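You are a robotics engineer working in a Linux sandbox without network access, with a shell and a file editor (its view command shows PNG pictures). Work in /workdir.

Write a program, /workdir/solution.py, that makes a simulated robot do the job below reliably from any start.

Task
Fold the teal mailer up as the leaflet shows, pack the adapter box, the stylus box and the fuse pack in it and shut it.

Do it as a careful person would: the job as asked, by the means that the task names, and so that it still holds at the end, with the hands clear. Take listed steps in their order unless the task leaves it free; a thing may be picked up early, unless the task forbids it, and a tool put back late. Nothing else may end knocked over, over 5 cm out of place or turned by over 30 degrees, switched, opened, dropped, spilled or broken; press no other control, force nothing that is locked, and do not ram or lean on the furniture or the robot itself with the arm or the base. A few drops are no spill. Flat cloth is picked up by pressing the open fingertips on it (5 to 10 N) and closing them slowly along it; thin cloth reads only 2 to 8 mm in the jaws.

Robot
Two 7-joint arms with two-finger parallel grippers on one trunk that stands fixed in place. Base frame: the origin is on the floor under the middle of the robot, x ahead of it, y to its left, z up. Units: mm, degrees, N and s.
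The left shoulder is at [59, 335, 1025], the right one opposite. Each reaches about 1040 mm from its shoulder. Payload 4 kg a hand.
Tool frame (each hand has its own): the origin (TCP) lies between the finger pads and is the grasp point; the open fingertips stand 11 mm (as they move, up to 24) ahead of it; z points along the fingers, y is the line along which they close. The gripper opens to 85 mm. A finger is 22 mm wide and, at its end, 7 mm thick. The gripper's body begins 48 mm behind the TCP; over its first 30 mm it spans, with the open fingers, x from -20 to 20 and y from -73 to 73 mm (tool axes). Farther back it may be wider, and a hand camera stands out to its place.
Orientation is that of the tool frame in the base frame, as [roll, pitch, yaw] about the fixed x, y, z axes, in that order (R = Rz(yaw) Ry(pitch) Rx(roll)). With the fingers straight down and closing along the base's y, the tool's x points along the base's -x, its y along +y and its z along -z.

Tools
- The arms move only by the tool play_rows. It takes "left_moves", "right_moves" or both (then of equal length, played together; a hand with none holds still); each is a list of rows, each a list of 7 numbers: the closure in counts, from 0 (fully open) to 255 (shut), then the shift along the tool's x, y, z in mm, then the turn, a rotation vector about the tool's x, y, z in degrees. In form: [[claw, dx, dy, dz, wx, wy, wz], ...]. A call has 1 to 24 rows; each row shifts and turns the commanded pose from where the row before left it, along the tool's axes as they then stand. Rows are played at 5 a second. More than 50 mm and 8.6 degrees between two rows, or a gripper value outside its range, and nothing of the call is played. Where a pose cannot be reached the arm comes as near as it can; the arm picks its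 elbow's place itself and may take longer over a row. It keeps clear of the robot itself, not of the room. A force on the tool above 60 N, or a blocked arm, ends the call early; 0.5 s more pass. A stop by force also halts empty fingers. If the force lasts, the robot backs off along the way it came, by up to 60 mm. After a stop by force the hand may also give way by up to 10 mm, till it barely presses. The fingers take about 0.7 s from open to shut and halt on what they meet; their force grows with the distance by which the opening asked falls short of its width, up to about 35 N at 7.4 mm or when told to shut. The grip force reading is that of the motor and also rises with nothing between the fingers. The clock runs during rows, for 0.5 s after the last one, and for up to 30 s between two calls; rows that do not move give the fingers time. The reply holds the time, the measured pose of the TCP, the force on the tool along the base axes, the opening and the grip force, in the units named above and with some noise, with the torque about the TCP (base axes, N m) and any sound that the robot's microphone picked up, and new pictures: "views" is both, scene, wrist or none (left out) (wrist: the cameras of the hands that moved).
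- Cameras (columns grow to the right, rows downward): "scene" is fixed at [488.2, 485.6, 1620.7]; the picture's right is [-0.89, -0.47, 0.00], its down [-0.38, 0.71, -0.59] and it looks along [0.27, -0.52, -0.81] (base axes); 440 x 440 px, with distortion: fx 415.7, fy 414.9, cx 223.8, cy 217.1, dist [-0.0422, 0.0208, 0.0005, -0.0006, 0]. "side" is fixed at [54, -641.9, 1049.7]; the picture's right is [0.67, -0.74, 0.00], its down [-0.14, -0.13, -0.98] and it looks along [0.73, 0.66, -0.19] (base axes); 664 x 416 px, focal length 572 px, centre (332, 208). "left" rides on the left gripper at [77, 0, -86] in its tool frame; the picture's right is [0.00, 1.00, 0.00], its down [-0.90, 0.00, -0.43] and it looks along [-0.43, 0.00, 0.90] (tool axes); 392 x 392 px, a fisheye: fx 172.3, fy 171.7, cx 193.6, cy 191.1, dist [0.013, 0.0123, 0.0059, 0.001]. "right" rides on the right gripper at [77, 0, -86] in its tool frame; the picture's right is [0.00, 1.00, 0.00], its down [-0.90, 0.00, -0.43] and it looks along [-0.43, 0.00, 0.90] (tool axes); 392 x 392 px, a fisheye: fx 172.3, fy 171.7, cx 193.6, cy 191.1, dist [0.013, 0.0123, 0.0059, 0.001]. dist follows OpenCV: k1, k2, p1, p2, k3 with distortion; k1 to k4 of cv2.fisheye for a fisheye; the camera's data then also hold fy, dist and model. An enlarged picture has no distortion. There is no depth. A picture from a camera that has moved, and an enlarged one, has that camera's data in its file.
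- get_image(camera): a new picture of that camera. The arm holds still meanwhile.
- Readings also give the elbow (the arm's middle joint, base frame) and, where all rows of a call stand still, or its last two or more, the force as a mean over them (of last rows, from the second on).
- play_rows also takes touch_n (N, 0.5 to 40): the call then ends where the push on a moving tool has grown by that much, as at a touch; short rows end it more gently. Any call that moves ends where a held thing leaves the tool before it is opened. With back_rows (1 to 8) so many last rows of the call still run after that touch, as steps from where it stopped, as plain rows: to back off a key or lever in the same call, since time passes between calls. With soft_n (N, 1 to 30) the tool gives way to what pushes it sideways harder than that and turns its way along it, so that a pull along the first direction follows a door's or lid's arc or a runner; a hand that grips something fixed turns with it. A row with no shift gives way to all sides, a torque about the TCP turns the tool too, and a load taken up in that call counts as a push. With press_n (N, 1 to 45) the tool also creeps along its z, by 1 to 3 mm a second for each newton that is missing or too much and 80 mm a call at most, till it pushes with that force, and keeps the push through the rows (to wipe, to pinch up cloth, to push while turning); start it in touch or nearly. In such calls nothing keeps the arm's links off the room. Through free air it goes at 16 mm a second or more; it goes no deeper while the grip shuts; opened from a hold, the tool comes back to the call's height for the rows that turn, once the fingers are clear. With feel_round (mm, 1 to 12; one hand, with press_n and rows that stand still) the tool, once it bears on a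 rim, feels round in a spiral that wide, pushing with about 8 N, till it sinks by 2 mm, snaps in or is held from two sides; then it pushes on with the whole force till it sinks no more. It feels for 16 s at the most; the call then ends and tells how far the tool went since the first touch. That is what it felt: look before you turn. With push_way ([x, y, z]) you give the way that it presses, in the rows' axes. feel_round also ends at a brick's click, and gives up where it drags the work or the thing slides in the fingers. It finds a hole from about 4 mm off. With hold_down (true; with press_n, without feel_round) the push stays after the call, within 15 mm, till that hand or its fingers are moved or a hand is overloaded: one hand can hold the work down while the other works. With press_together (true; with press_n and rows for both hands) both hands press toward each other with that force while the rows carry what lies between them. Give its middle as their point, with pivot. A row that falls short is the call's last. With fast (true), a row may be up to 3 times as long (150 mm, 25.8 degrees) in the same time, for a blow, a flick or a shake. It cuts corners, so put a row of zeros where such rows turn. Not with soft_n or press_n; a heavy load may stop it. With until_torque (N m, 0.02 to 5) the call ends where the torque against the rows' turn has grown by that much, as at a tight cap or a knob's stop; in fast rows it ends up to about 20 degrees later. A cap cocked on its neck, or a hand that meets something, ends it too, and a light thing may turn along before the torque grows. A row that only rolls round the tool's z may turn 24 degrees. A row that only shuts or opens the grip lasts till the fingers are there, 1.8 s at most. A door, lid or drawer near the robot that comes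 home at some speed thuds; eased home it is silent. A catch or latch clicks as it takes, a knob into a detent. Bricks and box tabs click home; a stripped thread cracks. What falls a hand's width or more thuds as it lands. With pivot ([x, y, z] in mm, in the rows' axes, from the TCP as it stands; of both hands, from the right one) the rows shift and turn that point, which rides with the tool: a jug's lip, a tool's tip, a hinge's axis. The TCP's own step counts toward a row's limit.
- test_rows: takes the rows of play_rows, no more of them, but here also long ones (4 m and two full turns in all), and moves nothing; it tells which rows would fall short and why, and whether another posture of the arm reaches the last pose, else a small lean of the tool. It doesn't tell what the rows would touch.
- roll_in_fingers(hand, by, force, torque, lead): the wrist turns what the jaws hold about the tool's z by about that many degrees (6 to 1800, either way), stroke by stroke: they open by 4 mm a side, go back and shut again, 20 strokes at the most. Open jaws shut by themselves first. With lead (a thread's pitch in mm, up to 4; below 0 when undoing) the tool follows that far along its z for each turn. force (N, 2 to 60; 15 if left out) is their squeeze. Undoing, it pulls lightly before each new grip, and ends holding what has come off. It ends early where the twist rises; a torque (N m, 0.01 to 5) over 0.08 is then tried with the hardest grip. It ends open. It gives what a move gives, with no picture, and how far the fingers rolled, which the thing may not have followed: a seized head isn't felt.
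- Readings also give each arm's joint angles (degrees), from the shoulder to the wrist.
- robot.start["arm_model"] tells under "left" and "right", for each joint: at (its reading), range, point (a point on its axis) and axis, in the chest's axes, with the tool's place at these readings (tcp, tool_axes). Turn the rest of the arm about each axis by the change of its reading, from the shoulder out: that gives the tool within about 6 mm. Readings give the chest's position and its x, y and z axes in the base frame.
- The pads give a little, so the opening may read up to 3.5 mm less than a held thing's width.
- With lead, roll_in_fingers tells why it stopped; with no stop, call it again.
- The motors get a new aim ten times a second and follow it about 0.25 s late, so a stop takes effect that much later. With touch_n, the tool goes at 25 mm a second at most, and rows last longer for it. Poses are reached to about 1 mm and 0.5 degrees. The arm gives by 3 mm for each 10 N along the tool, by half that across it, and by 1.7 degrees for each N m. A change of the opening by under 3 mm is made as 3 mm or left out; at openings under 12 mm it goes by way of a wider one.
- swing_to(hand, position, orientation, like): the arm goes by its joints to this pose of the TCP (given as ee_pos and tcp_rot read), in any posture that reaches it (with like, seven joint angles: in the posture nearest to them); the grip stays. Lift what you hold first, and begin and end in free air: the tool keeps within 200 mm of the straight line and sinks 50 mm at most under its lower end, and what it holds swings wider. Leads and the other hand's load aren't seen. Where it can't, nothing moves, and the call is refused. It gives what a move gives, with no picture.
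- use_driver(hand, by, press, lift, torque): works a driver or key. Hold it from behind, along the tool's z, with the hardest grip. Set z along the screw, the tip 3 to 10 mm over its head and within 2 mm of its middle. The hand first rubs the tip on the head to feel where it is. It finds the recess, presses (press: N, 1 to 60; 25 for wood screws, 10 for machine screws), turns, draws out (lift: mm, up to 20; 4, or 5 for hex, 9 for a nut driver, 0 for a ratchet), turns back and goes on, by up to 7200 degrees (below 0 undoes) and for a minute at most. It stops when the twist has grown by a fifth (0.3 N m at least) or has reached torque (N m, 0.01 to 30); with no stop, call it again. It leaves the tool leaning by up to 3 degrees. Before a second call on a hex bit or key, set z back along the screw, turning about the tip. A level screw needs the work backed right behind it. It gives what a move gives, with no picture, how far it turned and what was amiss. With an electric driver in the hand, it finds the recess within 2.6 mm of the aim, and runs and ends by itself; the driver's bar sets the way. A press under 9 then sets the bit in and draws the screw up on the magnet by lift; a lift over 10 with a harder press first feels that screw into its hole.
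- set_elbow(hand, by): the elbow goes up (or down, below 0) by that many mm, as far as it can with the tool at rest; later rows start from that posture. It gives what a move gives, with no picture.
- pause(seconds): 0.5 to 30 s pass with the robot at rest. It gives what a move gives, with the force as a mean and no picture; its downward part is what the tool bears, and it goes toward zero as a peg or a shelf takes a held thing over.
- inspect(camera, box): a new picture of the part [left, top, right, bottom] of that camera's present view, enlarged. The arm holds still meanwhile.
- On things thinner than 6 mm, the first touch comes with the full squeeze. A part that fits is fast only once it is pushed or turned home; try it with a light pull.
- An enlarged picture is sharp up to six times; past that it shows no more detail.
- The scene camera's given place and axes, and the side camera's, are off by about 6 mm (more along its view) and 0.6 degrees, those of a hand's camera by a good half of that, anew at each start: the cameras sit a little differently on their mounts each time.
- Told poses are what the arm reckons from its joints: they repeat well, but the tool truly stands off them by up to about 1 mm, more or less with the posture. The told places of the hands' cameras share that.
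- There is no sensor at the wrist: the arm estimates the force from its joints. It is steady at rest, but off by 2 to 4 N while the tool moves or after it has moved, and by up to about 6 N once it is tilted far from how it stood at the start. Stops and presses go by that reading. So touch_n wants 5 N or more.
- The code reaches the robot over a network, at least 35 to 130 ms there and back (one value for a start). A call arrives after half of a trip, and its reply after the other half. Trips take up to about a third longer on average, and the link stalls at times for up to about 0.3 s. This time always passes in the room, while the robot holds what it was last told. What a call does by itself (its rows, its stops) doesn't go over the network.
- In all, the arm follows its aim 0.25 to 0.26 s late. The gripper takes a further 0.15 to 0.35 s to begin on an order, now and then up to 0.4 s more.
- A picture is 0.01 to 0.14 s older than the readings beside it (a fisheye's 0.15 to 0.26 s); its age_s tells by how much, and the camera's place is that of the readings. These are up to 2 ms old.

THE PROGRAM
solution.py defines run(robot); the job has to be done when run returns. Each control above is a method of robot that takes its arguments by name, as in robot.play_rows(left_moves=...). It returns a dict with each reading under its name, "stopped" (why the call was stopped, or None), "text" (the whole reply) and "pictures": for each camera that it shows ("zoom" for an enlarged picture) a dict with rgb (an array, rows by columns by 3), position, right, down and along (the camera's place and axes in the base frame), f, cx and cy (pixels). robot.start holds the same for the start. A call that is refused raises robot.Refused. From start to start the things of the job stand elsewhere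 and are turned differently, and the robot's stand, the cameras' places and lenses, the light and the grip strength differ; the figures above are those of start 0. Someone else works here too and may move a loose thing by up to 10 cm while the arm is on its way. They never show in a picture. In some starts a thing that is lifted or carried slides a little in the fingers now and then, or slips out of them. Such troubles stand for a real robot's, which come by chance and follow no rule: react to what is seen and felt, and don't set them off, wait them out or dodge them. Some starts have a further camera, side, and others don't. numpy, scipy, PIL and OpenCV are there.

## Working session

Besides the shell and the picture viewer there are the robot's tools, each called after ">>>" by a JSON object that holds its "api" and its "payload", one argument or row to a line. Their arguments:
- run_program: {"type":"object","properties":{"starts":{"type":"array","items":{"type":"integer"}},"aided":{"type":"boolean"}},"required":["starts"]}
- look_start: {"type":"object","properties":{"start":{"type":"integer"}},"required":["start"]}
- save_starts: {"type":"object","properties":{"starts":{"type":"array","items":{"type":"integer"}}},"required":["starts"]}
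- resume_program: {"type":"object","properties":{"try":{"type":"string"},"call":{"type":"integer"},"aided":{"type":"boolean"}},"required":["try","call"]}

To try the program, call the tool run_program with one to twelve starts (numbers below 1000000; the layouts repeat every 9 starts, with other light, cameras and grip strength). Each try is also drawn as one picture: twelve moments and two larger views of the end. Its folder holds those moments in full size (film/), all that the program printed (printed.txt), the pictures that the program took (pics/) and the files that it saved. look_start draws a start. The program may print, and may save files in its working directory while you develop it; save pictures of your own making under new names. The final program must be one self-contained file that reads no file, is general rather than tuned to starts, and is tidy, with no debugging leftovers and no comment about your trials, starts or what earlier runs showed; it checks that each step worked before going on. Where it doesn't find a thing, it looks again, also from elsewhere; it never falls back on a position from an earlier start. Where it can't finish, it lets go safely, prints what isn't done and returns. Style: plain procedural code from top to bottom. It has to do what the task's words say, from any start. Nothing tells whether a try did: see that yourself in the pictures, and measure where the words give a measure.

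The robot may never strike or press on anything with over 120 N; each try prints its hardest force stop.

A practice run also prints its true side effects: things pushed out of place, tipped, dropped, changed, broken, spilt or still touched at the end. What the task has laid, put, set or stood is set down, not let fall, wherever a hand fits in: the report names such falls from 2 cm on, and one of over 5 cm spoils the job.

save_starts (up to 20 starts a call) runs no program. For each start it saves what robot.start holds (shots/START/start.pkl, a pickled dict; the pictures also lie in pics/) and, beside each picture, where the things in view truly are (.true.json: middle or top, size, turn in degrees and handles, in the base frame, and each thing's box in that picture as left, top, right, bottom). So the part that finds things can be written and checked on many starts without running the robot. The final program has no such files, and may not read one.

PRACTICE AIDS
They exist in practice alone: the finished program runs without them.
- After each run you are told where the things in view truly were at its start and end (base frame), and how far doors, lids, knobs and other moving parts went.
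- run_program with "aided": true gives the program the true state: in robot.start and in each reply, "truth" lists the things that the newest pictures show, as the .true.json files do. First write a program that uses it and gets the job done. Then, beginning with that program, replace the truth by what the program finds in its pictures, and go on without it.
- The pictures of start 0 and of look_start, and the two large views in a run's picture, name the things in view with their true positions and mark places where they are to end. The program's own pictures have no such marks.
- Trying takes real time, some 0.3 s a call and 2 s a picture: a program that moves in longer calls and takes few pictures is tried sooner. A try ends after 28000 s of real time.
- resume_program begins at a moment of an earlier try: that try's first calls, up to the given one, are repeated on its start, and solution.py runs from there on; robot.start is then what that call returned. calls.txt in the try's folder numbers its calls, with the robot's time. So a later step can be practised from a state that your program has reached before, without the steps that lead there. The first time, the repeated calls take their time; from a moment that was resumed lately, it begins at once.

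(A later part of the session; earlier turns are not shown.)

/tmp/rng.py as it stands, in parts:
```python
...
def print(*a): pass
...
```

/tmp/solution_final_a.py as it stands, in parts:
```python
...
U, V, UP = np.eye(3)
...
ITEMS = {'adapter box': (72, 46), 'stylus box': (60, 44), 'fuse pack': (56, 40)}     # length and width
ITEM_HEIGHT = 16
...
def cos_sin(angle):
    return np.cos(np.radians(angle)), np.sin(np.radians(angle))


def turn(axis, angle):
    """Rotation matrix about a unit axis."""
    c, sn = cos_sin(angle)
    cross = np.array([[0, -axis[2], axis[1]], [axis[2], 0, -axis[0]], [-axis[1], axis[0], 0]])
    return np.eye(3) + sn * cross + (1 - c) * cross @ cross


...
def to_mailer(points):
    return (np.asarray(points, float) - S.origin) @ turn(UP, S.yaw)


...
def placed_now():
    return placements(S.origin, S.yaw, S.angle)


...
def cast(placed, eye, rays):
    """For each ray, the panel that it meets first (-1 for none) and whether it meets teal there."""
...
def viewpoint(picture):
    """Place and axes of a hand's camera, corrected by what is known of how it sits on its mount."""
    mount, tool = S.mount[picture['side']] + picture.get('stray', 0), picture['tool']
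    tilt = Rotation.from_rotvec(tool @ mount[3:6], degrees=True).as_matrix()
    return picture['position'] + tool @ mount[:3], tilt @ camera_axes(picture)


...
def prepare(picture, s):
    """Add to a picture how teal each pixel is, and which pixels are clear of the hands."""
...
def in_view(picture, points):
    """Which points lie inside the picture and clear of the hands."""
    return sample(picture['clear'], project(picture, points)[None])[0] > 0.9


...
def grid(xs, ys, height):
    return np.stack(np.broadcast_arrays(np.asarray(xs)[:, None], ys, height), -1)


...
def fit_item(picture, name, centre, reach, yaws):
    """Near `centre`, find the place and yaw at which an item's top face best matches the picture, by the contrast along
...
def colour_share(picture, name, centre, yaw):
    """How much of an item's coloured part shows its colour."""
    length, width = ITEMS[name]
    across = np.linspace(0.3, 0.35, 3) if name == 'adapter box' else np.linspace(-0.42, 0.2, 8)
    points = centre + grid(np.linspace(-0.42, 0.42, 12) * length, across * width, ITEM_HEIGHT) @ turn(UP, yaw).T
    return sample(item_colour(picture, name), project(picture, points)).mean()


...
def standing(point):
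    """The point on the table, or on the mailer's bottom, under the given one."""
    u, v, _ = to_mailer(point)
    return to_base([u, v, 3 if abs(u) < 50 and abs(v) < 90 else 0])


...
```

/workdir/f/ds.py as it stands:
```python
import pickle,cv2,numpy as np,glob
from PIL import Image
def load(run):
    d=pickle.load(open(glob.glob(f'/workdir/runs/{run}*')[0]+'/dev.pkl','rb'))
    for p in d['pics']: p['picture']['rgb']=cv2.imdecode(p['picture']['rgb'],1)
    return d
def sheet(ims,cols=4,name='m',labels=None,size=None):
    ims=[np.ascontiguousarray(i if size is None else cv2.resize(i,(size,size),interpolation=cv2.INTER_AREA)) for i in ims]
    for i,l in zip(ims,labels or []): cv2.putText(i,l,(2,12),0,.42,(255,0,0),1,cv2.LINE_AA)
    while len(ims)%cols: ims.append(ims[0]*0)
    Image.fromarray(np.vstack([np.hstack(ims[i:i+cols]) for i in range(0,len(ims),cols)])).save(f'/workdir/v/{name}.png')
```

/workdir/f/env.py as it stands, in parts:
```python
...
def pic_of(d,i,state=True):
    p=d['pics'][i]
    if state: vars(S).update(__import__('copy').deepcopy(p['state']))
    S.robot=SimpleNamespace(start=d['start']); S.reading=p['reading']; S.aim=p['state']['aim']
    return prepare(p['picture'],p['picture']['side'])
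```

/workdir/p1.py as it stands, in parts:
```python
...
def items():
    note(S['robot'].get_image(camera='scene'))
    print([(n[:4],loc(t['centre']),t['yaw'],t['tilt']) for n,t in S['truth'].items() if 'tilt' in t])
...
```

```bash
cd /workdir && cat > /tmp/it.py <<'E'
exec(open('/workdir/f/env.py').read())
import copy,os,json
def visible(picture,name,centre,yaw):
    length,width=ITEMS[name]; line=np.linspace(-.5,.5,7)
    pts=(centre+grid(line*length,line*width,ITEM_HEIGHT)@turn(UP,yaw).T).reshape(-1,3)
    eye,_=viewpoint(picture)
    return (in_view(picture,pts)&(cast(placed_now(),eye,pts-eye)[0]<1)).mean()
if sys.argv[1]=='f':
    d=load('072_start111'); P=d['pics']; i=max(k for k,p in enumerate(P) if p['picture']['side']==-1); pic_of(d,i)
    for num,side in ((317,1),(318,-1),(328,-1),(338,-1)):
        j=json.load(open(f'/workdir/runs/071_start111/pics/{num:03d}_zoom.json')); q={k:(np.array(v) if isinstance(v,list) else v) for k,v in j.items()}
        q['rgb']=np.array(Image.open(f'/workdir/runs/071_start111/pics/{num:03d}_zoom.png').convert('RGB')); pic=prepare(q,side)
        c,ce,y=fit_item(pic,'adapter box',np.array([707,247,739.]),30,np.arange(0,360,6)); print(num,round(c,2),ce,y,colour_share(pic,'adapter box',ce,y),visible(pic,'adapter box',ce,y))
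else:
    runs=[os.path.basename(os.path.dirname(f)) for f in sorted(glob.glob('/workdir/runs/0[67]*/dev.pkl')) if os.path.basename(os.path.dirname(f))[:3] in ('065','066','072')]
    part_=int(sys.argv[1]); out=[]; rng=np.random.default_rng(part_)
    for run in runs[part_::2]:
        d=load(run); P=d['pics']
        for i,p in enumerate(P):
            if p['stack'][0]!='see_item': continue
            pic=pic_of(d,i); eye,ax=viewpoint(pic); n=pic['rgb'].shape[0]
            ray=ax@[(n/2-pic['cx'])/pic['f'],(n/2-pic['cy'])/pic['f'],1]; mid=eye+ray*(755-eye[2])/ray[2]
            T={k:np.array(p['truth'][k]['centre'],float) for k in ITEMS if k in p['truth']}
            name=min(T,key=lambda k:np.linalg.norm(T[k]-mid))
            def ev(nm,place):
                c,ce,y=fit_item(pic,nm,standing(place),30,np.arange(0,360,6))
                out.append((run,i,p['stack'][1],nm,c,colour_share(pic,nm,ce,y),visible(pic,nm,ce,y),np.linalg.norm((ce-T.get(nm,ce+99))[:2]),abs(to_mailer(ce)[1])<85 and abs(to_mailer(ce)[0])<50))
            if np.linalg.norm(T[name]-mid)<90: ev(name,T[name])
            for nm in ITEMS:
                a=rng.uniform(0,360); ev(nm,mid+rng.uniform(0,90)*np.array([*cos_sin(a),0]))
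    pickle.dump(out,open(f'/tmp/it{part_}.pkl','wb'))
E
python3 /tmp/it.py f; (python3 /tmp/it.py 0 & python3 /tmp/it.py 1; wait) 2>&1 | tail -5; python3 - <<'E'
import pickle,collections,numpy as np
o=pickle.load(open('/tmp/it0.pkl','rb'))+pickle.load(open('/tmp/it1.pkl','rb'))
pos=[r for r in o if r[7]<5]; neg=[r for r in o if r[7]>12]
print(len(pos),len(neg))
for inb in (0,1):
  for w in ('pick_up','item_is_at'):
    v=[r for r in pos if r[8]==inb and r[2]==w]
    if v: print('pos inbox',inb,w,len(v),'contrast',np.percentile([r[4] for r in v],[0,2,10,50]).round(2),'col',np.percentile([r[5] for r in v],[0,2,10,50]).round(2),'vis',np.percentile([r[6] for r in v],[0,2,10,50]).round(2))
for r in pos:
    if r[5]<.5 or r[6]<.8 or r[4]<1.3: print('  weak',r[:4],np.round(r[4:8],2),r[8])
for r in neg:
    if r[4]>1.1: print('  NEG',r[:4],np.round(r[4:8],2),r[8])
E
```

```text
317 0.9 [696.8 216.  739. ] 90.0 0.0 0.20408163265306123
318 1.43 [708.8 273.4 739. ] 270.0 0.0 0.5714285714285714
328 1.43 [708.8 273.4 739. ] 270.0 0.0 0.5714285714285714
338 1.43 [708.4 273.  739. ] 270.45 0.0 0.5714285714285714
501 1006
pos inbox 0 pick_up 149 contrast [1.33 1.4  1.62 1.81] col [0.   0.03 0.11 0.99] vis [0.86 1.   1.   1.  ]
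pos inbox 0 item_is_at 256 contrast [0.76 0.91 1.48 1.89] col [0.   0.11 0.53 1.  ] vis [0.   0.   0.08 0.98]
pos inbox 1 item_is_at 96 contrast [1.71 1.77 1.86 2.1 ] col [0.19 0.27 0.39 0.96] vis [0.86 0.86 0.86 0.96]
  weak ('065_start18', 12, 'item_is_at', 'adapter box') [1.55 1.   0.02 2.41] False
  weak ('065_start18', 12, 'item_is_at', 'adapter box') [1.55 1.   0.02 2.64] False
  weak ('065_start18', 13, 'item_is_at', 'stylus box') [1.87 0.92 0.71 1.34] False
  weak ('065_start18', 20, 'item_is_at', 'adapter box') [1.43 1.   0.   2.81] False
  weak ('065_start18', 20, 'item_is_at', 'adapter box') [1.42 1.   0.   2.49] False
  weak ('065_start18', 21, 'item_is_at', 'stylus box') [1.88 0.92 0.8  2.01] False
  weak ('065_start18', 64, 'pick_up', 'stylus box') [1.8  0.34 1.   2.88] False
  weak ('065_start20', 13, 'item_is_at', 'stylus box') [1.24 0.1  0.   0.82] False
  weak ('065_start20', 26, 'item_is_at', 'stylus box') [1.03 0.07 0.   1.65] False
  weak ('065_start20', 28, 'item_is_at', 'fuse pack') [0.95 0.01 0.   3.26] False
  weak ('065_start20', 53, 'pick_up', 'stylus box') [1.33 0.09 0.86 3.87] False
  weak ('065_start20', 58, 'pick_up', 'stylus box') [1.4  0.   1.   2.24] False
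  weak ('065_start20', 58, 'pick_up', 'stylus box') [1.39 0.   1.   2.06] False
  weak ('065_start23', 12, 'item_is_at', 'adapter box') [1.9  1.   0.29 0.28] False
  weak ('065_start23', 12, 'item_is_at', 'adapter box') [1.92 1.   0.29 0.32] False
  weak ('065_start23', 13, 'item_is_at', 'stylus box') [0.88 0.16 0.   4.37] False
  weak ('065_start23', 25, 'item_is_at', 'adapter box') [1.77 1.   0.27 0.63] False
  weak ('065_start23', 26, 'item_is_at', 'stylus box') [1.25 0.1  0.   0.63] False
  weak ('065_start23', 62, 'pick_up', 'stylus box') [1.83 0.25 1.   3.13] False
  weak ('065_start23', 62, 'pick_up', 'stylus box') [1.84 0.26 1.   3.14] False
  weak ('065_start23', 78, 'item_is_at', 'fuse pack') [1.83 0.48 1.   2.13] False
  weak ('065_start23', 78, 'item_is_at', 'fuse pack') [1.83 0.48 1.   1.81] False
  weak ('065_start25', 13, 'item_is_at', 'stylus box') [1.76 0.82 0.14 1.41] False
  weak ('065_start25', 13, 'item_is_at', 'stylus box') [1.78 0.83 0.14 1.18] False
  weak ('065_start25', 14, 'item_is_at', 'fuse pack') [1.65 0.53 0.33 2.41] False
  weak ('065_start25', 24, 'item_is_at', 'stylus box') [1.74 0.81 0.2  1.17] False
  weak ('065_start25', 24, 'item_is_at', 'stylus box') [1.75 0.81 0.2  1.17] False
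  weak ('065_start25', 25, 'item_is_at', 'fuse pack') [1.62 0.61 0.22 2.41] False
  weak ('065_start25', 30, 'item_is_at', 'adapter box') [1.54 1.   0.02 1.02] False
  weak ('065_start25', 59, 'pick_up', 'stylus box') [1.62 0.14 1.   2.09] False
  weak ('065_start25', 59, 'pick_up', 'stylus box') [1.64 0.14 1.   2.06] False
  weak ('065_start31', 12, 'item_is_at', 'adapter box') [1.94 1.   0.76 1.72] False
  weak ('065_start31', 15, 'item_is_at', 'fuse pack') [1.77 0.53 0.8  1.41] False
  weak ('065_start31', 15, 'item_is_at', 'fuse pack') [1.76 0.53 0.8  1.59] False
  weak ('065_start31', 24, 'item_is_at', 'adapter box') [1.95 1.   0.71 1.72] False
  weak ('065_start31', 25, 'item_is_at', 'stylus box') [0.91 0.2  0.02 4.16] False
  weak ('065_start31', 25, 'item_is_at', 'stylus box') [0.91 0.19 0.02 4.03] False
  weak ('065_start31', 27, 'item_is_at', 'fuse pack') [1.77 0.55 0.71 1.41] False
  weak ('065_start31', 60, 'pick_up', 'stylus box') [1.69 0.16 1.   4.  ] False
  weak ('066_start33', 14, 'item_is_at', 'fuse pack') [1.45 0.81 0.27 2.56] False
  weak ('066_start33', 14, 'item_is_at', 'fuse pack') [1.47 0.82 0.27 2.78] False
  weak ('066_start33', 25, 'item_is_at', 'fuse pack') [1.68 0.85 0.35 1.17] False
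  weak ('066_start33', 59, 'pick_up', 'stylus box') [1.47 0.1  1.   3.05] False
  weak ('066_start33', 59, 'pick_up', 'stylus box') [1.47 0.11 1.   3.17] False
  weak ('066_start33', 72, 'item_is_at', 'fuse pack') [2.12 0.38 1.   1.17] True
  weak ('066_start33', 72, 'item_is_at', 'fuse pack') [2.11 0.37 1.   1.46] True
  weak ('066_start35', 12, 'item_is_at', 'adapter box') [1.49 0.81 0.57 1.52] False
  weak ('066_start35', 12, 'item_is_at', 'adapter box') [1.43 0.82 0.57 2.28] False
  weak ('066_start35', 13, 'item_is_at', 'stylus box') [1.82 1.   0.63 1.02] False
  weak ('066_start35', 24, 'item_is_at', 'adapter box') [1.48 0.81 0.57 1.72] False
  weak ('066_start35', 24, 'item_is_at', 'adapter box') [1.48 0.81 0.57 1.87] False
  weak ('066_start35', 25, 'item_is_at', 'stylus box') [1.77 1.   0.59 1.41] False
  weak ('066_start35', 25, 'item_is_at', 'stylus box') [1.79 1.   0.57 1.31] False
  weak ('066_start35', 32, 'item_is_at', 'adapter box') [1.83 0.95 0.41 1.41] False
  weak ('066_start35', 32, 'item_is_at', 'adapter box') [1.83 0.95 0.41 1.16] False
  weak ('066_start35', 65, 'pick_up', 'stylus box') [1.64 0.06 1.   0.63] False
  weak ('066_start35', 74, 'item_is_at', 'fuse pack') [2.06 0.44 1.   1.89] True
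  weak ('066_start35', 74, 'item_is_at', 'fuse pack') [2.07 0.44 1.   2.14] True
  weak ('066_start37', 12, 'item_is_at', 'adapter box') [1.94 1.   0.37 1.89] False
  weak ('066_start37', 14, 'item_is_at', 'fuse pack') [1.6  0.24 0.86 2.09] False
  weak ('066_start37', 24, 'item_is_at', 'adapter box') [1.78 1.   0.22 2.24] False
  weak ('066_start37', 24, 'item_is_at', 'adapter box') [1.78 1.   0.22 1.99] False
  weak ('066_start37', 26, 'item_is_at', 'fuse pack') [1.68 0.35 0.73 2.09] False
  weak ('066_start37', 59, 'pick_up', 'stylus box') [1.71 0.13 1.   4.66] False
  weak ('066_start37', 68, 'item_is_at', 'fuse pack') [2.11 0.34 1.   2.09] True
  weak ('066_start39', 12, 'item_is_at', 'adapter box') [1.66 1.   0.24 1.89] False
  weak ('066_start39', 13, 'item_is_at', 'stylus box') [1.47 0.72 0.   4.71] False
  weak ('066_start39', 14, 'item_is_at', 'fuse pack') [1.8  1.   0.76 0.63] False
  weak ('066_start39', 14, 'item_is_at', 'fuse pack') [1.79 1.   0.76 0.59] False
  weak ('066_start39', 23, 'item_is_at', 'adapter box') [1.65 1.   0.2  1.71] False
  weak ('066_start39', 23, 'item_is_at', 'adapter box') [1.62 1.   0.18 1.55] False
  weak ('066_start39', 24, 'item_is_at', 'stylus box') [1.41 0.7  0.   4.44] False
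  weak ('066_start39', 58, 'pick_up', 'stylus box') [1.72 0.13 1.   1.72] False
  weak ('066_start39', 58, 'pick_up', 'stylus box') [1.71 0.14 1.   1.48] False
  weak ('066_start39', 71, 'item_is_at', 'fuse pack') [2.13 0.46 1.   1.52] True
  weak ('066_start39', 71, 'item_is_at', 'fuse pack') [2.14 0.46 1.   1.26] True
  weak ('066_start41', 12, 'item_is_at', 'adapter box') [1.54 1.   0.12 1.61] False
  weak ('066_start41', 12, 'item_is_at', 'adapter box') [1.55 1.   0.12 1.53] False
  weak ('066_start41', 25, 'item_is_at', 'adapter box') [1.53 1.   0.08 1.02] False
  weak ('066_start41', 62, 'pick_up', 'stylus box') [1.68 0.06 1.   2.24] False
  weak ('066_start41', 75, 'item_is_at', 'fuse pack') [2.07 0.27 1.   1.02] True
  weak ('066_start43', 13, 'item_is_at', 'stylus box') [1.85 0.92 0.29 0.63] False
  weak ('066_start43', 14, 'item_is_at', 'fuse pack') [1.69 0.63 0.27 1.17] False
  weak ('066_start43', 14, 'item_is_at', 'fuse pack') [1.7  0.63 0.27 1.11] False
  weak ('066_start43', 24, 'item_is_at', 'stylus box') [1.84 0.9  0.27 0.28] False
  weak ('066_start43', 25, 'item_is_at', 'fuse pack') [1.56 0.62 0.24 0.85] False
  weak ('066_start43', 30, 'item_is_at', 'adapter box') [1.67 1.   0.08 0.28] False
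  weak ('066_start43', 67, 'pick_up', 'stylus box') [1.76 0.09 1.   2.56] False
  weak ('066_start43', 67, 'pick_up', 'stylus box') [1.77 0.09 1.   2.56] False
  weak ('066_start43', 76, 'item_is_at', 'fuse pack') [2.19 0.34 1.   0.85] True
  weak ('072_start111', 12, 'item_is_at', 'adapter box') [1.85 1.   0.35 0.28] False
  weak ('072_start111', 24, 'item_is_at', 'adapter box') [1.94 1.   0.39 0.28] False
  weak ('072_start111', 25, 'item_is_at', 'stylus box') [1.09 0.2  0.   0.63] False
  weak ('072_start111', 25, 'item_is_at', 'stylus box') [0.91 0.31 0.   2.11] False
  weak ('072_start111', 27, 'item_is_at', 'fuse pack') [1.94 1.   0.73 2.83] False
  weak ('065_start19', 12, 'item_is_at', 'adapter box') [1.64 1.   0.06 1.02] False
  weak ('065_start19', 14, 'item_is_at', 'fuse pack') [1.62 0.17 0.76 1.52] False
  weak ('065_start19', 14, 'item_is_at', 'fuse pack') [1.52 0.18 0.76 2.24] False
  weak ('065_start19', 24, 'item_is_at', 'adapter box') [1.79 1.   0.1  1.02] False
  weak ('065_start19', 26, 'item_is_at', 'fuse pack') [1.66 0.22 0.71 1.52] False
  weak ('065_start19', 59, 'pick_up', 'stylus box') [1.75 0.13 1.   2.09] False
  weak ('065_start21', 12, 'item_is_at', 'adapter box') [1.74 1.   0.33 1.71] False
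  weak ('065_start21', 12, 'item_is_at', 'adapter box') [1.74 1.   0.33 1.58] False
  weak ('065_start21', 20, 'item_is_at', 'adapter box') [1.64 1.   0.22 1.52] False
  weak ('065_start21', 20, 'item_is_at', 'adapter box') [1.65 1.   0.22 1.6 ] False
  weak ('065_start21', 64, 'pick_up', 'stylus box') [1.73 0.11 1.   4.44] False
  weak ('065_start21', 77, 'item_is_at', 'fuse pack') [2.13 0.39 1.   1.17] True
  weak ('065_start21', 77, 'item_is_at', 'stylus box') [2.23 0.33 0.86 0.64] True
  weak ('065_start24', 25, 'item_is_at', 'fuse pack') [1.47 0.58 0.04 2.52] False
  weak ('065_start24', 58, 'item_is_at', 'adapter box') [1.55 0.86 0.67 0.63] False
  weak ('065_start24', 68, 'pick_up', 'stylus box') [1.51 0.08 1.   2.6 ] False
  weak ('065_start24', 68, 'pick_up', 'stylus box') [1.49 0.08 1.   2.69] False
  weak ('065_start24', 81, 'item_is_at', 'fuse pack') [2.14 0.37 1.   0.28] True
  weak ('065_start24', 81, 'item_is_at', 'stylus box') [2.27 0.41 0.86 0.58] True
  weak ('065_start26', 12, 'item_is_at', 'adapter box') [1.64 0.98 0.45 0.63] False
  weak ('065_start26', 12, 'item_is_at', 'adapter box') [1.64 0.98 0.45 0.77] False
  weak ('065_start26', 13, 'item_is_at', 'stylus box') [1.85 1.   0.69 1.02] False
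  weak ('065_start26', 24, 'item_is_at', 'adapter box') [1.65 0.98 0.57 0.63] False
  weak ('065_start26', 25, 'item_is_at', 'stylus box') [1.84 1.   0.69 1.17] False
  weak ('065_start26', 25, 'item_is_at', 'stylus box') [1.84 1.   0.69 0.92] False
  weak ('065_start26', 32, 'item_is_at', 'adapter box') [1.78 0.81 0.33 1.02] False
  weak ('065_start26', 32, 'item_is_at', 'adapter box') [1.79 0.8  0.33 0.73] False
  weak ('065_start26', 65, 'pick_up', 'stylus box') [1.65 0.03 1.   1.56] False
  weak ('065_start26', 65, 'pick_up', 'stylus box') [1.62 0.03 1.   1.39] False
  weak ('065_start26', 74, 'item_is_at', 'fuse pack') [2.14 0.39 1.   1.17] True
  weak ('065_start26', 74, 'item_is_at', 'fuse pack') [2.15 0.39 1.   1.19] True
  weak ('066_start32', 12, 'item_is_at', 'adapter box') [1.68 1.   0.2  0.63] False
  weak ('066_start32', 25, 'item_is_at', 'adapter box') [1.58 1.   0.18 0.28] False
  weak ('066_start32', 62, 'pick_up', 'stylus box') [1.72 0.04 1.   2.24] False
  weak ('066_start34', 13, 'item_is_at', 'stylus box') [2.   0.98 0.31 0.63] False
  weak ('066_start34', 14, 'item_is_at', 'fuse pack') [1.7  0.61 0.41 2.47] False
  weak ('066_start34', 14, 'item_is_at', 'fuse pack') [1.68 0.61 0.41 2.57] False
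  weak ('066_start34', 24, 'item_is_at', 'stylus box') [1.94 0.96 0.31 0.28] False
  weak ('066_start34', 24, 'item_is_at', 'stylus box') [1.93 0.96 0.31 0.35] False
  weak ('066_start34', 25, 'item_is_at', 'fuse pack') [1.67 0.6  0.39 2.81] False
  weak ('066_start34', 25, 'item_is_at', 'fuse pack') [1.68 0.6  0.39 2.66] False
  weak ('066_start34', 54, 'pick_up', 'stylus box') [1.76 0.16 1.   2.97] False
  weak ('066_start36', 12, 'item_is_at', 'adapter box') [1.54 1.   0.   1.41] False
  weak ('066_start36', 20, 'item_is_at', 'adapter box') [1.59 1.   0.02 0.85] False
  weak ('066_start36', 56, 'pick_up', 'stylus box') [1.72 0.06 1.   3.94] False
  weak ('066_start36', 69, 'item_is_at', 'fuse pack') [2.07 0.26 1.   1.41] True
  weak ('066_start36', 69, 'item_is_at', 'stylus box') [2.19 0.19 0.92 1.27] True
  weak ('066_start38', 15, 'item_is_at', 'fuse pack') [0.83 0.01 0.   4.56] False
  weak ('066_start38', 25, 'item_is_at', 'stylus box') [1.2  0.17 0.   1.09] False
  weak ('066_start38', 26, 'item_is_at', 'stylus box') [1.23 0.16 0.   1.17] False
  weak ('066_start38', 62, 'pick_up', 'stylus box') [1.56 0.02 1.   1.02] False
  weak ('066_start40', 15, 'item_is_at', 'fuse pack') [1.64 0.35 0.82 1.89] False
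  weak ('066_start40', 25, 'item_is_at', 'stylus box') [0.76 0.   0.   3.56] False
  weak ('066_start40', 27, 'item_is_at', 'fuse pack') [1.65 0.35 0.92 1.52] False
  weak ('066_start40', 27, 'item_is_at', 'fuse pack') [1.65 0.36 0.92 1.37] False
  weak ('066_start40', 60, 'pick_up', 'stylus box') [1.73 0.26 1.   2.56] False
  weak ('066_start40', 64, 'pick_up', 'stylus box') [1.74 0.16 1.   1.17] False
  weak ('066_start40', 64, 'pick_up', 'stylus box') [1.52 0.24 1.   3.87] False
  weak ('066_start40', 69, 'pick_up', 'fuse pack') [1.82 0.32 1.   2.41] False
  weak ('066_start40', 69, 'pick_up', 'fuse pack') [1.81 0.33 1.   2.77] False
  weak ('066_start40', 73, 'item_is_at', 'fuse pack') [2.25 0.47 1.   0.85] True
  weak ('066_start40', 73, 'item_is_at', 'fuse pack') [2.27 0.47 1.   1.  ] True
  weak ('066_start42', 14, 'item_is_at', 'fuse pack') [1.28 0.58 0.1  4.  ] False
  weak ('066_start42', 14, 'item_is_at', 'fuse pack') [1.31 0.58 0.08 3.8 ] False
  weak ('066_start42', 25, 'item_is_at', 'fuse pack') [1.39 0.6  0.12 1.52] False
  weak ('066_start42', 59, 'pick_up', 'stylus box') [1.72 0.2  1.   3.74] False
  weak ('066_start42', 72, 'item_is_at', 'fuse pack') [2.15 0.42 1.   1.61] True
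  weak ('072_start104', 12, 'item_is_at', 'adapter box') [1.86 1.   0.47 1.71] False
  weak ('072_start104', 25, 'item_is_at', 'adapter box') [1.82 1.   0.35 1.71] False
  weak ('072_start104', 25, 'item_is_at', 'adapter box') [1.81 1.   0.35 1.63] False
  weak ('072_start104', 26, 'item_is_at', 'stylus box') [1.21 0.16 0.   1.41] False
  NEG ('065_start18', 12, 'item_is_at', 'stylus box') [1.2300e+00 0.0000e+00 8.0000e-02 1.3226e+02] False
  NEG ('065_start18', 13, 'item_is_at', 'fuse pack') [  1.39   0.     0.78 613.08] False
  NEG ('065_start18', 15, 'item_is_at', 'adapter box') [  1.63   0.     1.   679.68] False
  NEG ('065_start18', 15, 'item_is_at', 'stylus box') [  1.19   0.     1.   620.98] False
  NEG ('065_start18', 21, 'item_is_at', 'adapter box') [  1.47   0.     0.84 122.82] False
  NEG ('065_start18', 21, 'item_is_at', 'fuse pack') [  1.4    0.     0.86 613.08] False
  NEG ('065_start18', 23, 'item_is_at', 'stylus box') [  1.34   0.     1.   544.6 ] False
  NEG ('065_start18', 23, 'item_is_at', 'fuse pack') [  1.36   0.     1.   295.1 ] False
  NEG ('065_start18', 47, 'pick_up', 'adapter box') [ 1.1   0.    0.57 98.8 ] False
< truncated lines 184-407 >
... 'item_is_at', 'fuse pack') [  1.25   0.     1.   374.67] True
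  NEG ('065_start21', 60, 'pick_up', 'adapter box') [  1.48   0.     1.   309.55] False
  NEG ('065_start21', 63, 'item_is_at', 'adapter box') [  1.17   0.     1.   150.17] False
  NEG ('065_start21', 63, 'item_is_at', 'fuse pack') [  1.31   0.     1.   514.18] False
  NEG ('065_start21', 64, 'pick_up', 'adapter box') [  1.29   0.     1.   164.14] False
  NEG ('065_start21', 64, 'pick_up', 'fuse pack') [  1.17   0.     1.   508.93] False
  NEG ('065_start21', 69, 'pick_up', 'adapter box') [  1.12   0.     1.   373.8 ] False
  NEG ('065_start21', 69, 'pick_up', 'stylus box') [  1.15   0.     1.   311.61] False
  NEG ('065_start21', 69, 'pick_up', 'fuse pack') [ 1.16  0.67  1.   15.5 ] False
  NEG ('065_start21', 72, 'item_is_at', 'stylus box') [  1.44   0.     1.   162.23] False
  NEG ('065_start21', 77, 'item_is_at', 'adapter box') [ 1.49  0.    1.   58.29] True
  NEG ('065_start21', 77, 'item_is_at', 'fuse pack') [ 1.12  0.    1.   54.84] True
  NEG ('065_start24', 12, 'item_is_at', 'adapter box') [ 1.44  0.77  1.   17.74] False
  NEG ('065_start24', 12, 'item_is_at', 'stylus box') [  1.22   0.     1.   118.64] False
  NEG ('065_start24', 12, 'item_is_at', 'fuse pack') [  1.39   0.     1.   605.43] False
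  NEG ('065_start24', 13, 'item_is_at', 'adapter box') [  1.45   0.     1.   116.73] False
  NEG ('065_start24', 13, 'item_is_at', 'stylus box') [ 1.38  0.73  1.   16.53] False
  NEG ('065_start24', 23, 'item_is_at', 'fuse pack') [  1.24   0.     1.   615.5 ] False
  NEG ('065_start24', 24, 'item_is_at', 'adapter box') [  1.43   0.     1.   111.4 ] False
  NEG ('065_start24', 24, 'item_is_at', 'stylus box') [ 1.25  0.64  1.   24.46] False
  NEG ('065_start24', 24, 'item_is_at', 'fuse pack') [  1.32   0.     1.   532.73] False
  NEG ('065_start24', 25, 'item_is_at', 'stylus box') [1.2000e+00 0.0000e+00 1.6000e-01 5.2698e+02] False
  NEG ('065_start24', 30, 'item_is_at', 'fuse pack') [  1.33   0.     1.   624.84] False
  NEG ('065_start24', 55, 'pick_up', 'fuse pack') [  1.22   0.     1.   641.08] False
  NEG ('065_start24', 59, 'item_is_at', 'fuse pack') [  1.4    0.     1.   557.52] False
  NEG ('065_start24', 62, 'item_is_at', 'adapter box') [ 1.3   0.75  1.   21.48] False
  NEG ('065_start24', 62, 'item_is_at', 'stylus box') [ 1.44  0.    1.   79.05] False
  NEG ('065_start24', 62, 'item_is_at', 'fuse pack') [  1.3    0.     0.86 532.65] False
  NEG ('065_start24', 63, 'pick_up', 'fuse pack') [  1.17   0.     1.   558.9 ] False
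  NEG ('065_start24', 67, 'item_is_at', 'stylus box') [  1.13   0.     0.86 223.7 ] True
  NEG ('065_start24', 72, 'item_is_at', 'adapter box') [  1.37   0.     0.84 106.11] True
  NEG ('065_start24', 72, 'item_is_at', 'stylus box') [ 1.16  0.    0.57 99.62] False
  NEG ('065_start24', 73, 'pick_up', 'adapter box') [  1.24   0.     1.   375.69] False
  NEG ('065_start24', 73, 'pick_up', 'stylus box') [  1.52   0.     1.   297.09] False
  NEG ('065_start24', 76, 'item_is_at', 'adapter box') [  1.19   0.     1.   276.21] False
  NEG ('065_start24', 76, 'item_is_at', 'stylus box') [  1.49   0.     1.   159.98] False
  NEG ('065_start24', 77, 'pick_up', 'adapter box') [  1.33   0.     1.   266.05] False
  NEG ('065_start24', 77, 'pick_up', 'stylus box') [  1.3    0.     1.   171.67] False
  NEG ('065_start24', 77, 'pick_up', 'fuse pack') [ 1.21  0.58  1.   23.1 ] False
  NEG ('065_start24', 81, 'item_is_at', 'adapter box') [ 1.48  0.    0.94 97.96] True
  NEG ('065_start24', 81, 'item_is_at', 'fuse pack') [ 1.17  0.32  1.   12.85] True
  NEG ('065_start26', 13, 'item_is_at', 'fuse pack') [  1.34   0.     0.69 558.09] False
  NEG ('065_start26', 15, 'item_is_at', 'adapter box') [  1.37   0.     1.   468.6 ] False
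  NEG ('065_start26', 24, 'item_is_at', 'fuse pack') [  1.14   0.     0.65 541.98] False
  NEG ('065_start26', 25, 'item_is_at', 'adapter box') [  1.38   0.     0.71 113.89] False
  NEG ('065_start26', 27, 'item_is_at', 'stylus box') [  1.58   0.     1.   561.3 ] False
  NEG ('065_start26', 32, 'item_is_at', 'stylus box') [  1.2    0.     0.14 101.91] False
  NEG ('065_start26', 56, 'pick_up', 'stylus box') [  1.36   0.     1.   102.87] False
  NEG ('065_start26', 59, 'item_is_at', 'stylus box') [  1.4    0.     1.   130.89] False
  NEG ('065_start26', 59, 'item_is_at', 'fuse pack') [  1.25   0.     1.   507.72] False
  NEG ('065_start26', 60, 'pick_up', 'fuse pack') [  1.2    0.     1.   523.55] False
  NEG ('065_start26', 64, 'item_is_at', 'adapter box') [ 1.11  0.    0.73 73.73] True
  NEG ('065_start26', 64, 'item_is_at', 'stylus box') [  1.27   0.     0.86 270.93] True
  NEG ('065_start26', 69, 'item_is_at', 'fuse pack') [  1.41   0.     0.86 272.56] True
  NEG ('065_start26', 70, 'pick_up', 'adapter box') [  1.22   0.     1.   367.37] False
  NEG ('065_start26', 70, 'pick_up', 'stylus box') [  1.23   0.     1.   279.66] False
  NEG ('065_start26', 74, 'item_is_at', 'adapter box') [  1.62   0.     0.88 107.55] True
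  NEG ('065_start26', 74, 'item_is_at', 'stylus box') [  1.29   0.     0.59 134.38] False
  NEG ('066_start32', 16, 'item_is_at', 'stylus box') [  1.34   0.     1.   586.5 ] False
  NEG ('066_start32', 25, 'item_is_at', 'stylus box') [ 1.46  0.    0.14 88.89] False
  NEG ('066_start32', 27, 'item_is_at', 'fuse pack') [  1.42   0.     1.   580.49] False
  NEG ('066_start32', 29, 'item_is_at', 'stylus box') [  1.71   0.     1.   579.6 ] False
  NEG ('066_start32', 53, 'pick_up', 'stylus box') [ 1.35  0.    1.   88.75] False
  NEG ('066_start32', 53, 'pick_up', 'fuse pack') [  1.2    0.     1.   608.33] False
  NEG ('066_start32', 57, 'item_is_at', 'stylus box') [  1.57   0.     1.   284.8 ] True
  NEG ('066_start32', 58, 'pick_up', 'adapter box') [  1.47   0.     1.   285.7 ] False
  NEG ('066_start32', 58, 'pick_up', 'fuse pack') [  1.35   0.     1.   580.34] False
  NEG ('066_start32', 61, 'item_is_at', 'stylus box') [ 1.32  0.75  1.   15.88] False
  NEG ('066_start32', 61, 'item_is_at', 'fuse pack') [  1.37   0.     1.   609.19] False
  NEG ('066_start32', 66, 'item_is_at', 'stylus box') [ 1.13  0.12  0.57 26.25] True
  NEG ('066_start32', 67, 'pick_up', 'stylus box') [  1.44   0.     1.   386.6 ] False
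  NEG ('066_start32', 79, 'item_is_at', 'adapter box') [ 1.67  0.    1.   56.09] True
  NEG ('066_start34', 13, 'item_is_at', 'adapter box') [ 1.5   0.    0.35 83.76] False
  NEG ('066_start34', 13, 'item_is_at', 'fuse pack') [1.5000e+00 0.0000e+00 3.3000e-01 6.0368e+02] False
  NEG ('066_start34', 14, 'item_is_at', 'stylus box') [1.3800e+00 0.0000e+00 3.7000e-01 5.9927e+02] False
  NEG ('066_start34', 23, 'item_is_at', 'fuse pack') [  1.26   0.     1.   609.77] False
  NEG ('066_start34', 24, 'item_is_at', 'adapter box') [ 1.53  0.    0.24 82.48] False
  NEG ('066_start34', 24, 'item_is_at', 'fuse pack') [  1.21   0.     1.   604.08] False
  NEG ('066_start34', 25, 'item_is_at', 'adapter box') [  1.13   0.     0.   692.77] False
  NEG ('066_start34', 49, 'pick_up', 'adapter box') [ 1.12  0.    0.86 78.37] False
  NEG ('066_start34', 49, 'pick_up', 'stylus box') [ 1.45  0.    1.   78.59] False
  NEG ('066_start34', 49, 'pick_up', 'fuse pack') [  1.23   0.     1.   612.46] False
  NEG ('066_start34', 53, 'item_is_at', 'stylus box') [  1.69   0.     1.   294.75] True
  NEG ('066_start34', 53, 'item_is_at', 'fuse pack') [1.1300e+00 1.0000e-02 4.9000e-01 3.6382e+02] False
  NEG ('066_start34', 59, 'pick_up', 'adapter box') [  1.38   0.     1.   393.32] False
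  NEG ('066_start34', 63, 'item_is_at', 'adapter box') [  1.73   0.     0.84 106.68] True
  NEG ('066_start34', 63, 'item_is_at', 'stylus box') [ 1.4   0.25  1.   12.34] True
  NEG ('066_start36', 13, 'item_is_at', 'adapter box') [  1.14   0.     0.96 124.34] False
  NEG ('066_start36', 14, 'item_is_at', 'fuse pack') [ 1.23  0.    0.08 52.52] False
  NEG ('066_start36', 15, 'item_is_at', 'stylus box') [  1.79   0.     1.   615.53] False
  NEG ('066_start36', 20, 'item_is_at', 'stylus box') [ 1.12  0.69  0.59 13.67] False
  NEG ('066_start36', 21, 'item_is_at', 'adapter box') [  1.43   0.     0.78 118.07] False
  NEG ('066_start36', 21, 'item_is_at', 'fuse pack') [  1.47   0.     0.88 614.3 ] False
  NEG ('066_start36', 23, 'item_is_at', 'adapter box') [  1.37   0.     1.   692.72] False
  NEG ('066_start36', 23, 'item_is_at', 'stylus box') [  1.76   0.     1.   615.28] False
  NEG ('066_start36', 47, 'pick_up', 'stylus box') [  1.39   0.     1.   114.78] False
  NEG ('066_start36', 51, 'item_is_at', 'stylus box') [  1.43   0.     0.92 274.2 ] True
  NEG ('066_start36', 52, 'pick_up', 'adapter box') [  1.51   0.     1.   273.4 ] False
  NEG ('066_start36', 56, 'pick_up', 'adapter box') [  1.22   0.     1.   163.71] False
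  NEG ('066_start36', 56, 'pick_up', 'stylus box') [ 1.25  0.03  1.   14.28] False
  NEG ('066_start36', 60, 'item_is_at', 'adapter box') [  1.48   0.     1.   103.04] True
  NEG ('066_start36', 60, 'item_is_at', 'fuse pack') [  1.3    0.     1.   415.07] True
  NEG ('066_start36', 61, 'pick_up', 'stylus box') [  1.5    0.     1.   414.54] False
  NEG ('066_start36', 61, 'pick_up', 'fuse pack') [ 1.3   0.66  1.   18.  ] False
  NEG ('066_start36', 64, 'item_is_at', 'adapter box') [  1.15   0.     1.   258.3 ] False
  NEG ('066_start36', 64, 'item_is_at', 'stylus box') [  1.48   0.     1.   161.77] False
  NEG ('066_start36', 65, 'pick_up', 'stylus box') [  1.14   0.     1.   148.19] False
  NEG ('066_start36', 69, 'item_is_at', 'adapter box') [  1.49   0.     0.9  109.91] True
  NEG ('066_start36', 69, 'item_is_at', 'fuse pack') [ 1.44  0.    0.96 53.84] True
  NEG ('066_start38', 12, 'item_is_at', 'stylus box') [ 1.4   0.    0.94 69.41] False
  NEG ('066_start38', 12, 'item_is_at', 'fuse pack') [  1.33   0.     0.   577.42] False
  NEG ('066_start38', 13, 'item_is_at', 'stylus box') [ 1.1   0.24  0.2  28.44] False
  NEG ('066_start38', 16, 'item_is_at', 'adapter box') [  1.12   0.     1.   544.86] False
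  NEG ('066_start38', 16, 'item_is_at', 'stylus box') [  1.7    0.     1.   575.73] False
  NEG ('066_start38', 26, 'item_is_at', 'fuse pack') [  1.37   0.     0.9  579.84] False
  NEG ('066_start38', 27, 'item_is_at', 'adapter box') [ 1.64  0.    1.   72.21] False
  NEG ('066_start38', 27, 'item_is_at', 'fuse pack') [  1.77   0.     1.   575.71] False
  NEG ('066_start38', 29, 'item_is_at', 'stylus box') [  1.61   0.     1.   577.53] False
  NEG ('066_start38', 53, 'pick_up', 'stylus box') [ 1.29  0.    1.   68.47] False
  NEG ('066_start38', 57, 'pick_up', 'adapter box') [ 1.11  0.58  1.   28.63] False
  NEG ('066_start38', 57, 'pick_up', 'stylus box') [  1.34   0.     1.   177.11] False
  NEG ('066_start38', 61, 'item_is_at', 'stylus box') [  1.65   0.     0.96 264.  ] True
  NEG ('066_start38', 66, 'item_is_at', 'fuse pack') [  1.35   0.     0.88 318.99] True
  NEG ('066_start38', 67, 'pick_up', 'adapter box') [  1.17   0.     1.   405.59] False
  NEG ('066_start38', 67, 'pick_up', 'stylus box') [  1.48   0.     1.   318.52] False
  NEG ('066_start38', 71, 'item_is_at', 'stylus box') [  1.41   0.     0.76 112.67] True
  NEG ('066_start40', 12, 'item_is_at', 'stylus box') [ 1.39  0.    0.82 86.35] False
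  NEG ('066_start40', 14, 'item_is_at', 'adapter box') [ 1.43  0.    1.   78.73] False
  NEG ('066_start40', 24, 'item_is_at', 'stylus box') [  1.13   0.     0.73 155.66] False
  NEG ('066_start40', 24, 'item_is_at', 'fuse pack') [  1.18   0.     0.92 613.67] False
  NEG ('066_start40', 27, 'item_is_at', 'stylus box') [  1.41   0.     0.82 612.03] False
  NEG ('066_start40', 59, 'item_is_at', 'fuse pack') [  1.37   0.     1.   466.02] True
  NEG ('066_start40', 63, 'item_is_at', 'adapter box') [  1.43   0.     1.   166.32] False
  NEG ('066_start40', 68, 'item_is_at', 'fuse pack') [  1.41   0.     1.   363.87] True
  NEG ('066_start40', 69, 'pick_up', 'adapter box') [  1.25   0.     1.   463.39] False
  NEG ('066_start40', 73, 'item_is_at', 'adapter box') [  1.69   0.     0.86 106.53] True
  NEG ('066_start42', 12, 'item_is_at', 'stylus box') [  1.54   0.     1.   113.25] False
  NEG ('066_start42', 13, 'item_is_at', 'adapter box') [  1.4    0.     1.   110.65] False
  NEG ('066_start42', 23, 'item_is_at', 'stylus box') [  1.11   0.     1.   121.84] False
  NEG ('066_start42', 23, 'item_is_at', 'fuse pack') [  1.4    0.     1.   605.55] False
  NEG ('066_start42', 27, 'pick_up', 'fuse pack') [  1.15   0.     1.   623.16] False
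  NEG ('066_start42', 30, 'item_is_at', 'fuse pack') [  1.22   0.     1.   652.11] False
  NEG ('066_start42', 58, 'item_is_at', 'stylus box') [  1.69   0.     0.88 220.13] True
  NEG ('066_start42', 58, 'item_is_at', 'fuse pack') [  1.32   0.     1.   365.46] True
  NEG ('066_start42', 59, 'pick_up', 'fuse pack') [  1.17   0.     1.   533.23] False
  NEG ('066_start42', 63, 'item_is_at', 'adapter box') [  1.39   0.     0.94 104.55] True
  NEG ('066_start42', 63, 'item_is_at', 'stylus box') [ 1.41  0.    0.86 79.36] True
  NEG ('066_start42', 64, 'pick_up', 'adapter box') [  1.17   0.     0.98 375.91] False
  NEG ('066_start42', 64, 'pick_up', 'stylus box') [  1.45   0.     1.   299.54] False
  NEG ('066_start42', 64, 'pick_up', 'fuse pack') [ 1.22  0.73  1.   19.76] False
  NEG ('066_start42', 67, 'item_is_at', 'stylus box') [  1.4    0.     1.   159.55] False
  NEG ('066_start42', 72, 'item_is_at', 'adapter box') [ 1.48  0.    0.92 65.24] True
  NEG ('066_start42', 72, 'item_is_at', 'stylus box') [  1.5    0.     0.86 111.32] True
  NEG ('066_start42', 72, 'item_is_at', 'fuse pack') [ 1.59  0.    0.92 56.34] True
  NEG ('072_start104', 12, 'item_is_at', 'stylus box') [ 1.32  0.    0.49 88.41] False
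  NEG ('072_start104', 12, 'item_is_at', 'fuse pack') [1.1600e+00 0.0000e+00 4.7000e-01 5.9316e+02] False
  NEG ('072_start104', 14, 'item_is_at', 'adapter box') [ 1.36  0.    1.   58.99] False
  NEG ('072_start104', 14, 'item_is_at', 'fuse pack') [  1.79   0.     1.   580.73] False
  NEG ('072_start104', 16, 'item_is_at', 'adapter box') [  1.61   0.     1.   594.16] False
  NEG ('072_start104', 25, 'item_is_at', 'stylus box') [ 1.43  0.    0.33 88.33] False
  NEG ('072_start104', 25, 'item_is_at', 'fuse pack') [1.2900e+00 0.0000e+00 3.7000e-01 6.0853e+02] False
  NEG ('072_start104', 27, 'item_is_at', 'adapter box') [ 1.38  0.    1.   99.55] False
  NEG ('072_start104', 27, 'item_is_at', 'stylus box') [ 1.98  0.99  1.   17.33] False
  NEG ('072_start104', 27, 'item_is_at', 'fuse pack') [  1.77   0.     1.   580.66] False
  NEG ('072_start104', 28, 'item_is_at', 'adapter box') [  1.18   0.     0.   726.57] False
  NEG ('072_start104', 29, 'item_is_at', 'stylus box') [  1.47   0.     1.   566.56] False
  NEG ('072_start104', 53, 'pick_up', 'stylus box') [ 1.26  0.    1.   89.15] False
  NEG ('072_start104', 53, 'pick_up', 'fuse pack') [1.2800e+00 0.0000e+00 4.5000e-01 5.8277e+02] False
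  NEG ('072_start104', 57, 'item_is_at', 'fuse pack') [  1.32   0.     1.   454.99] True
```

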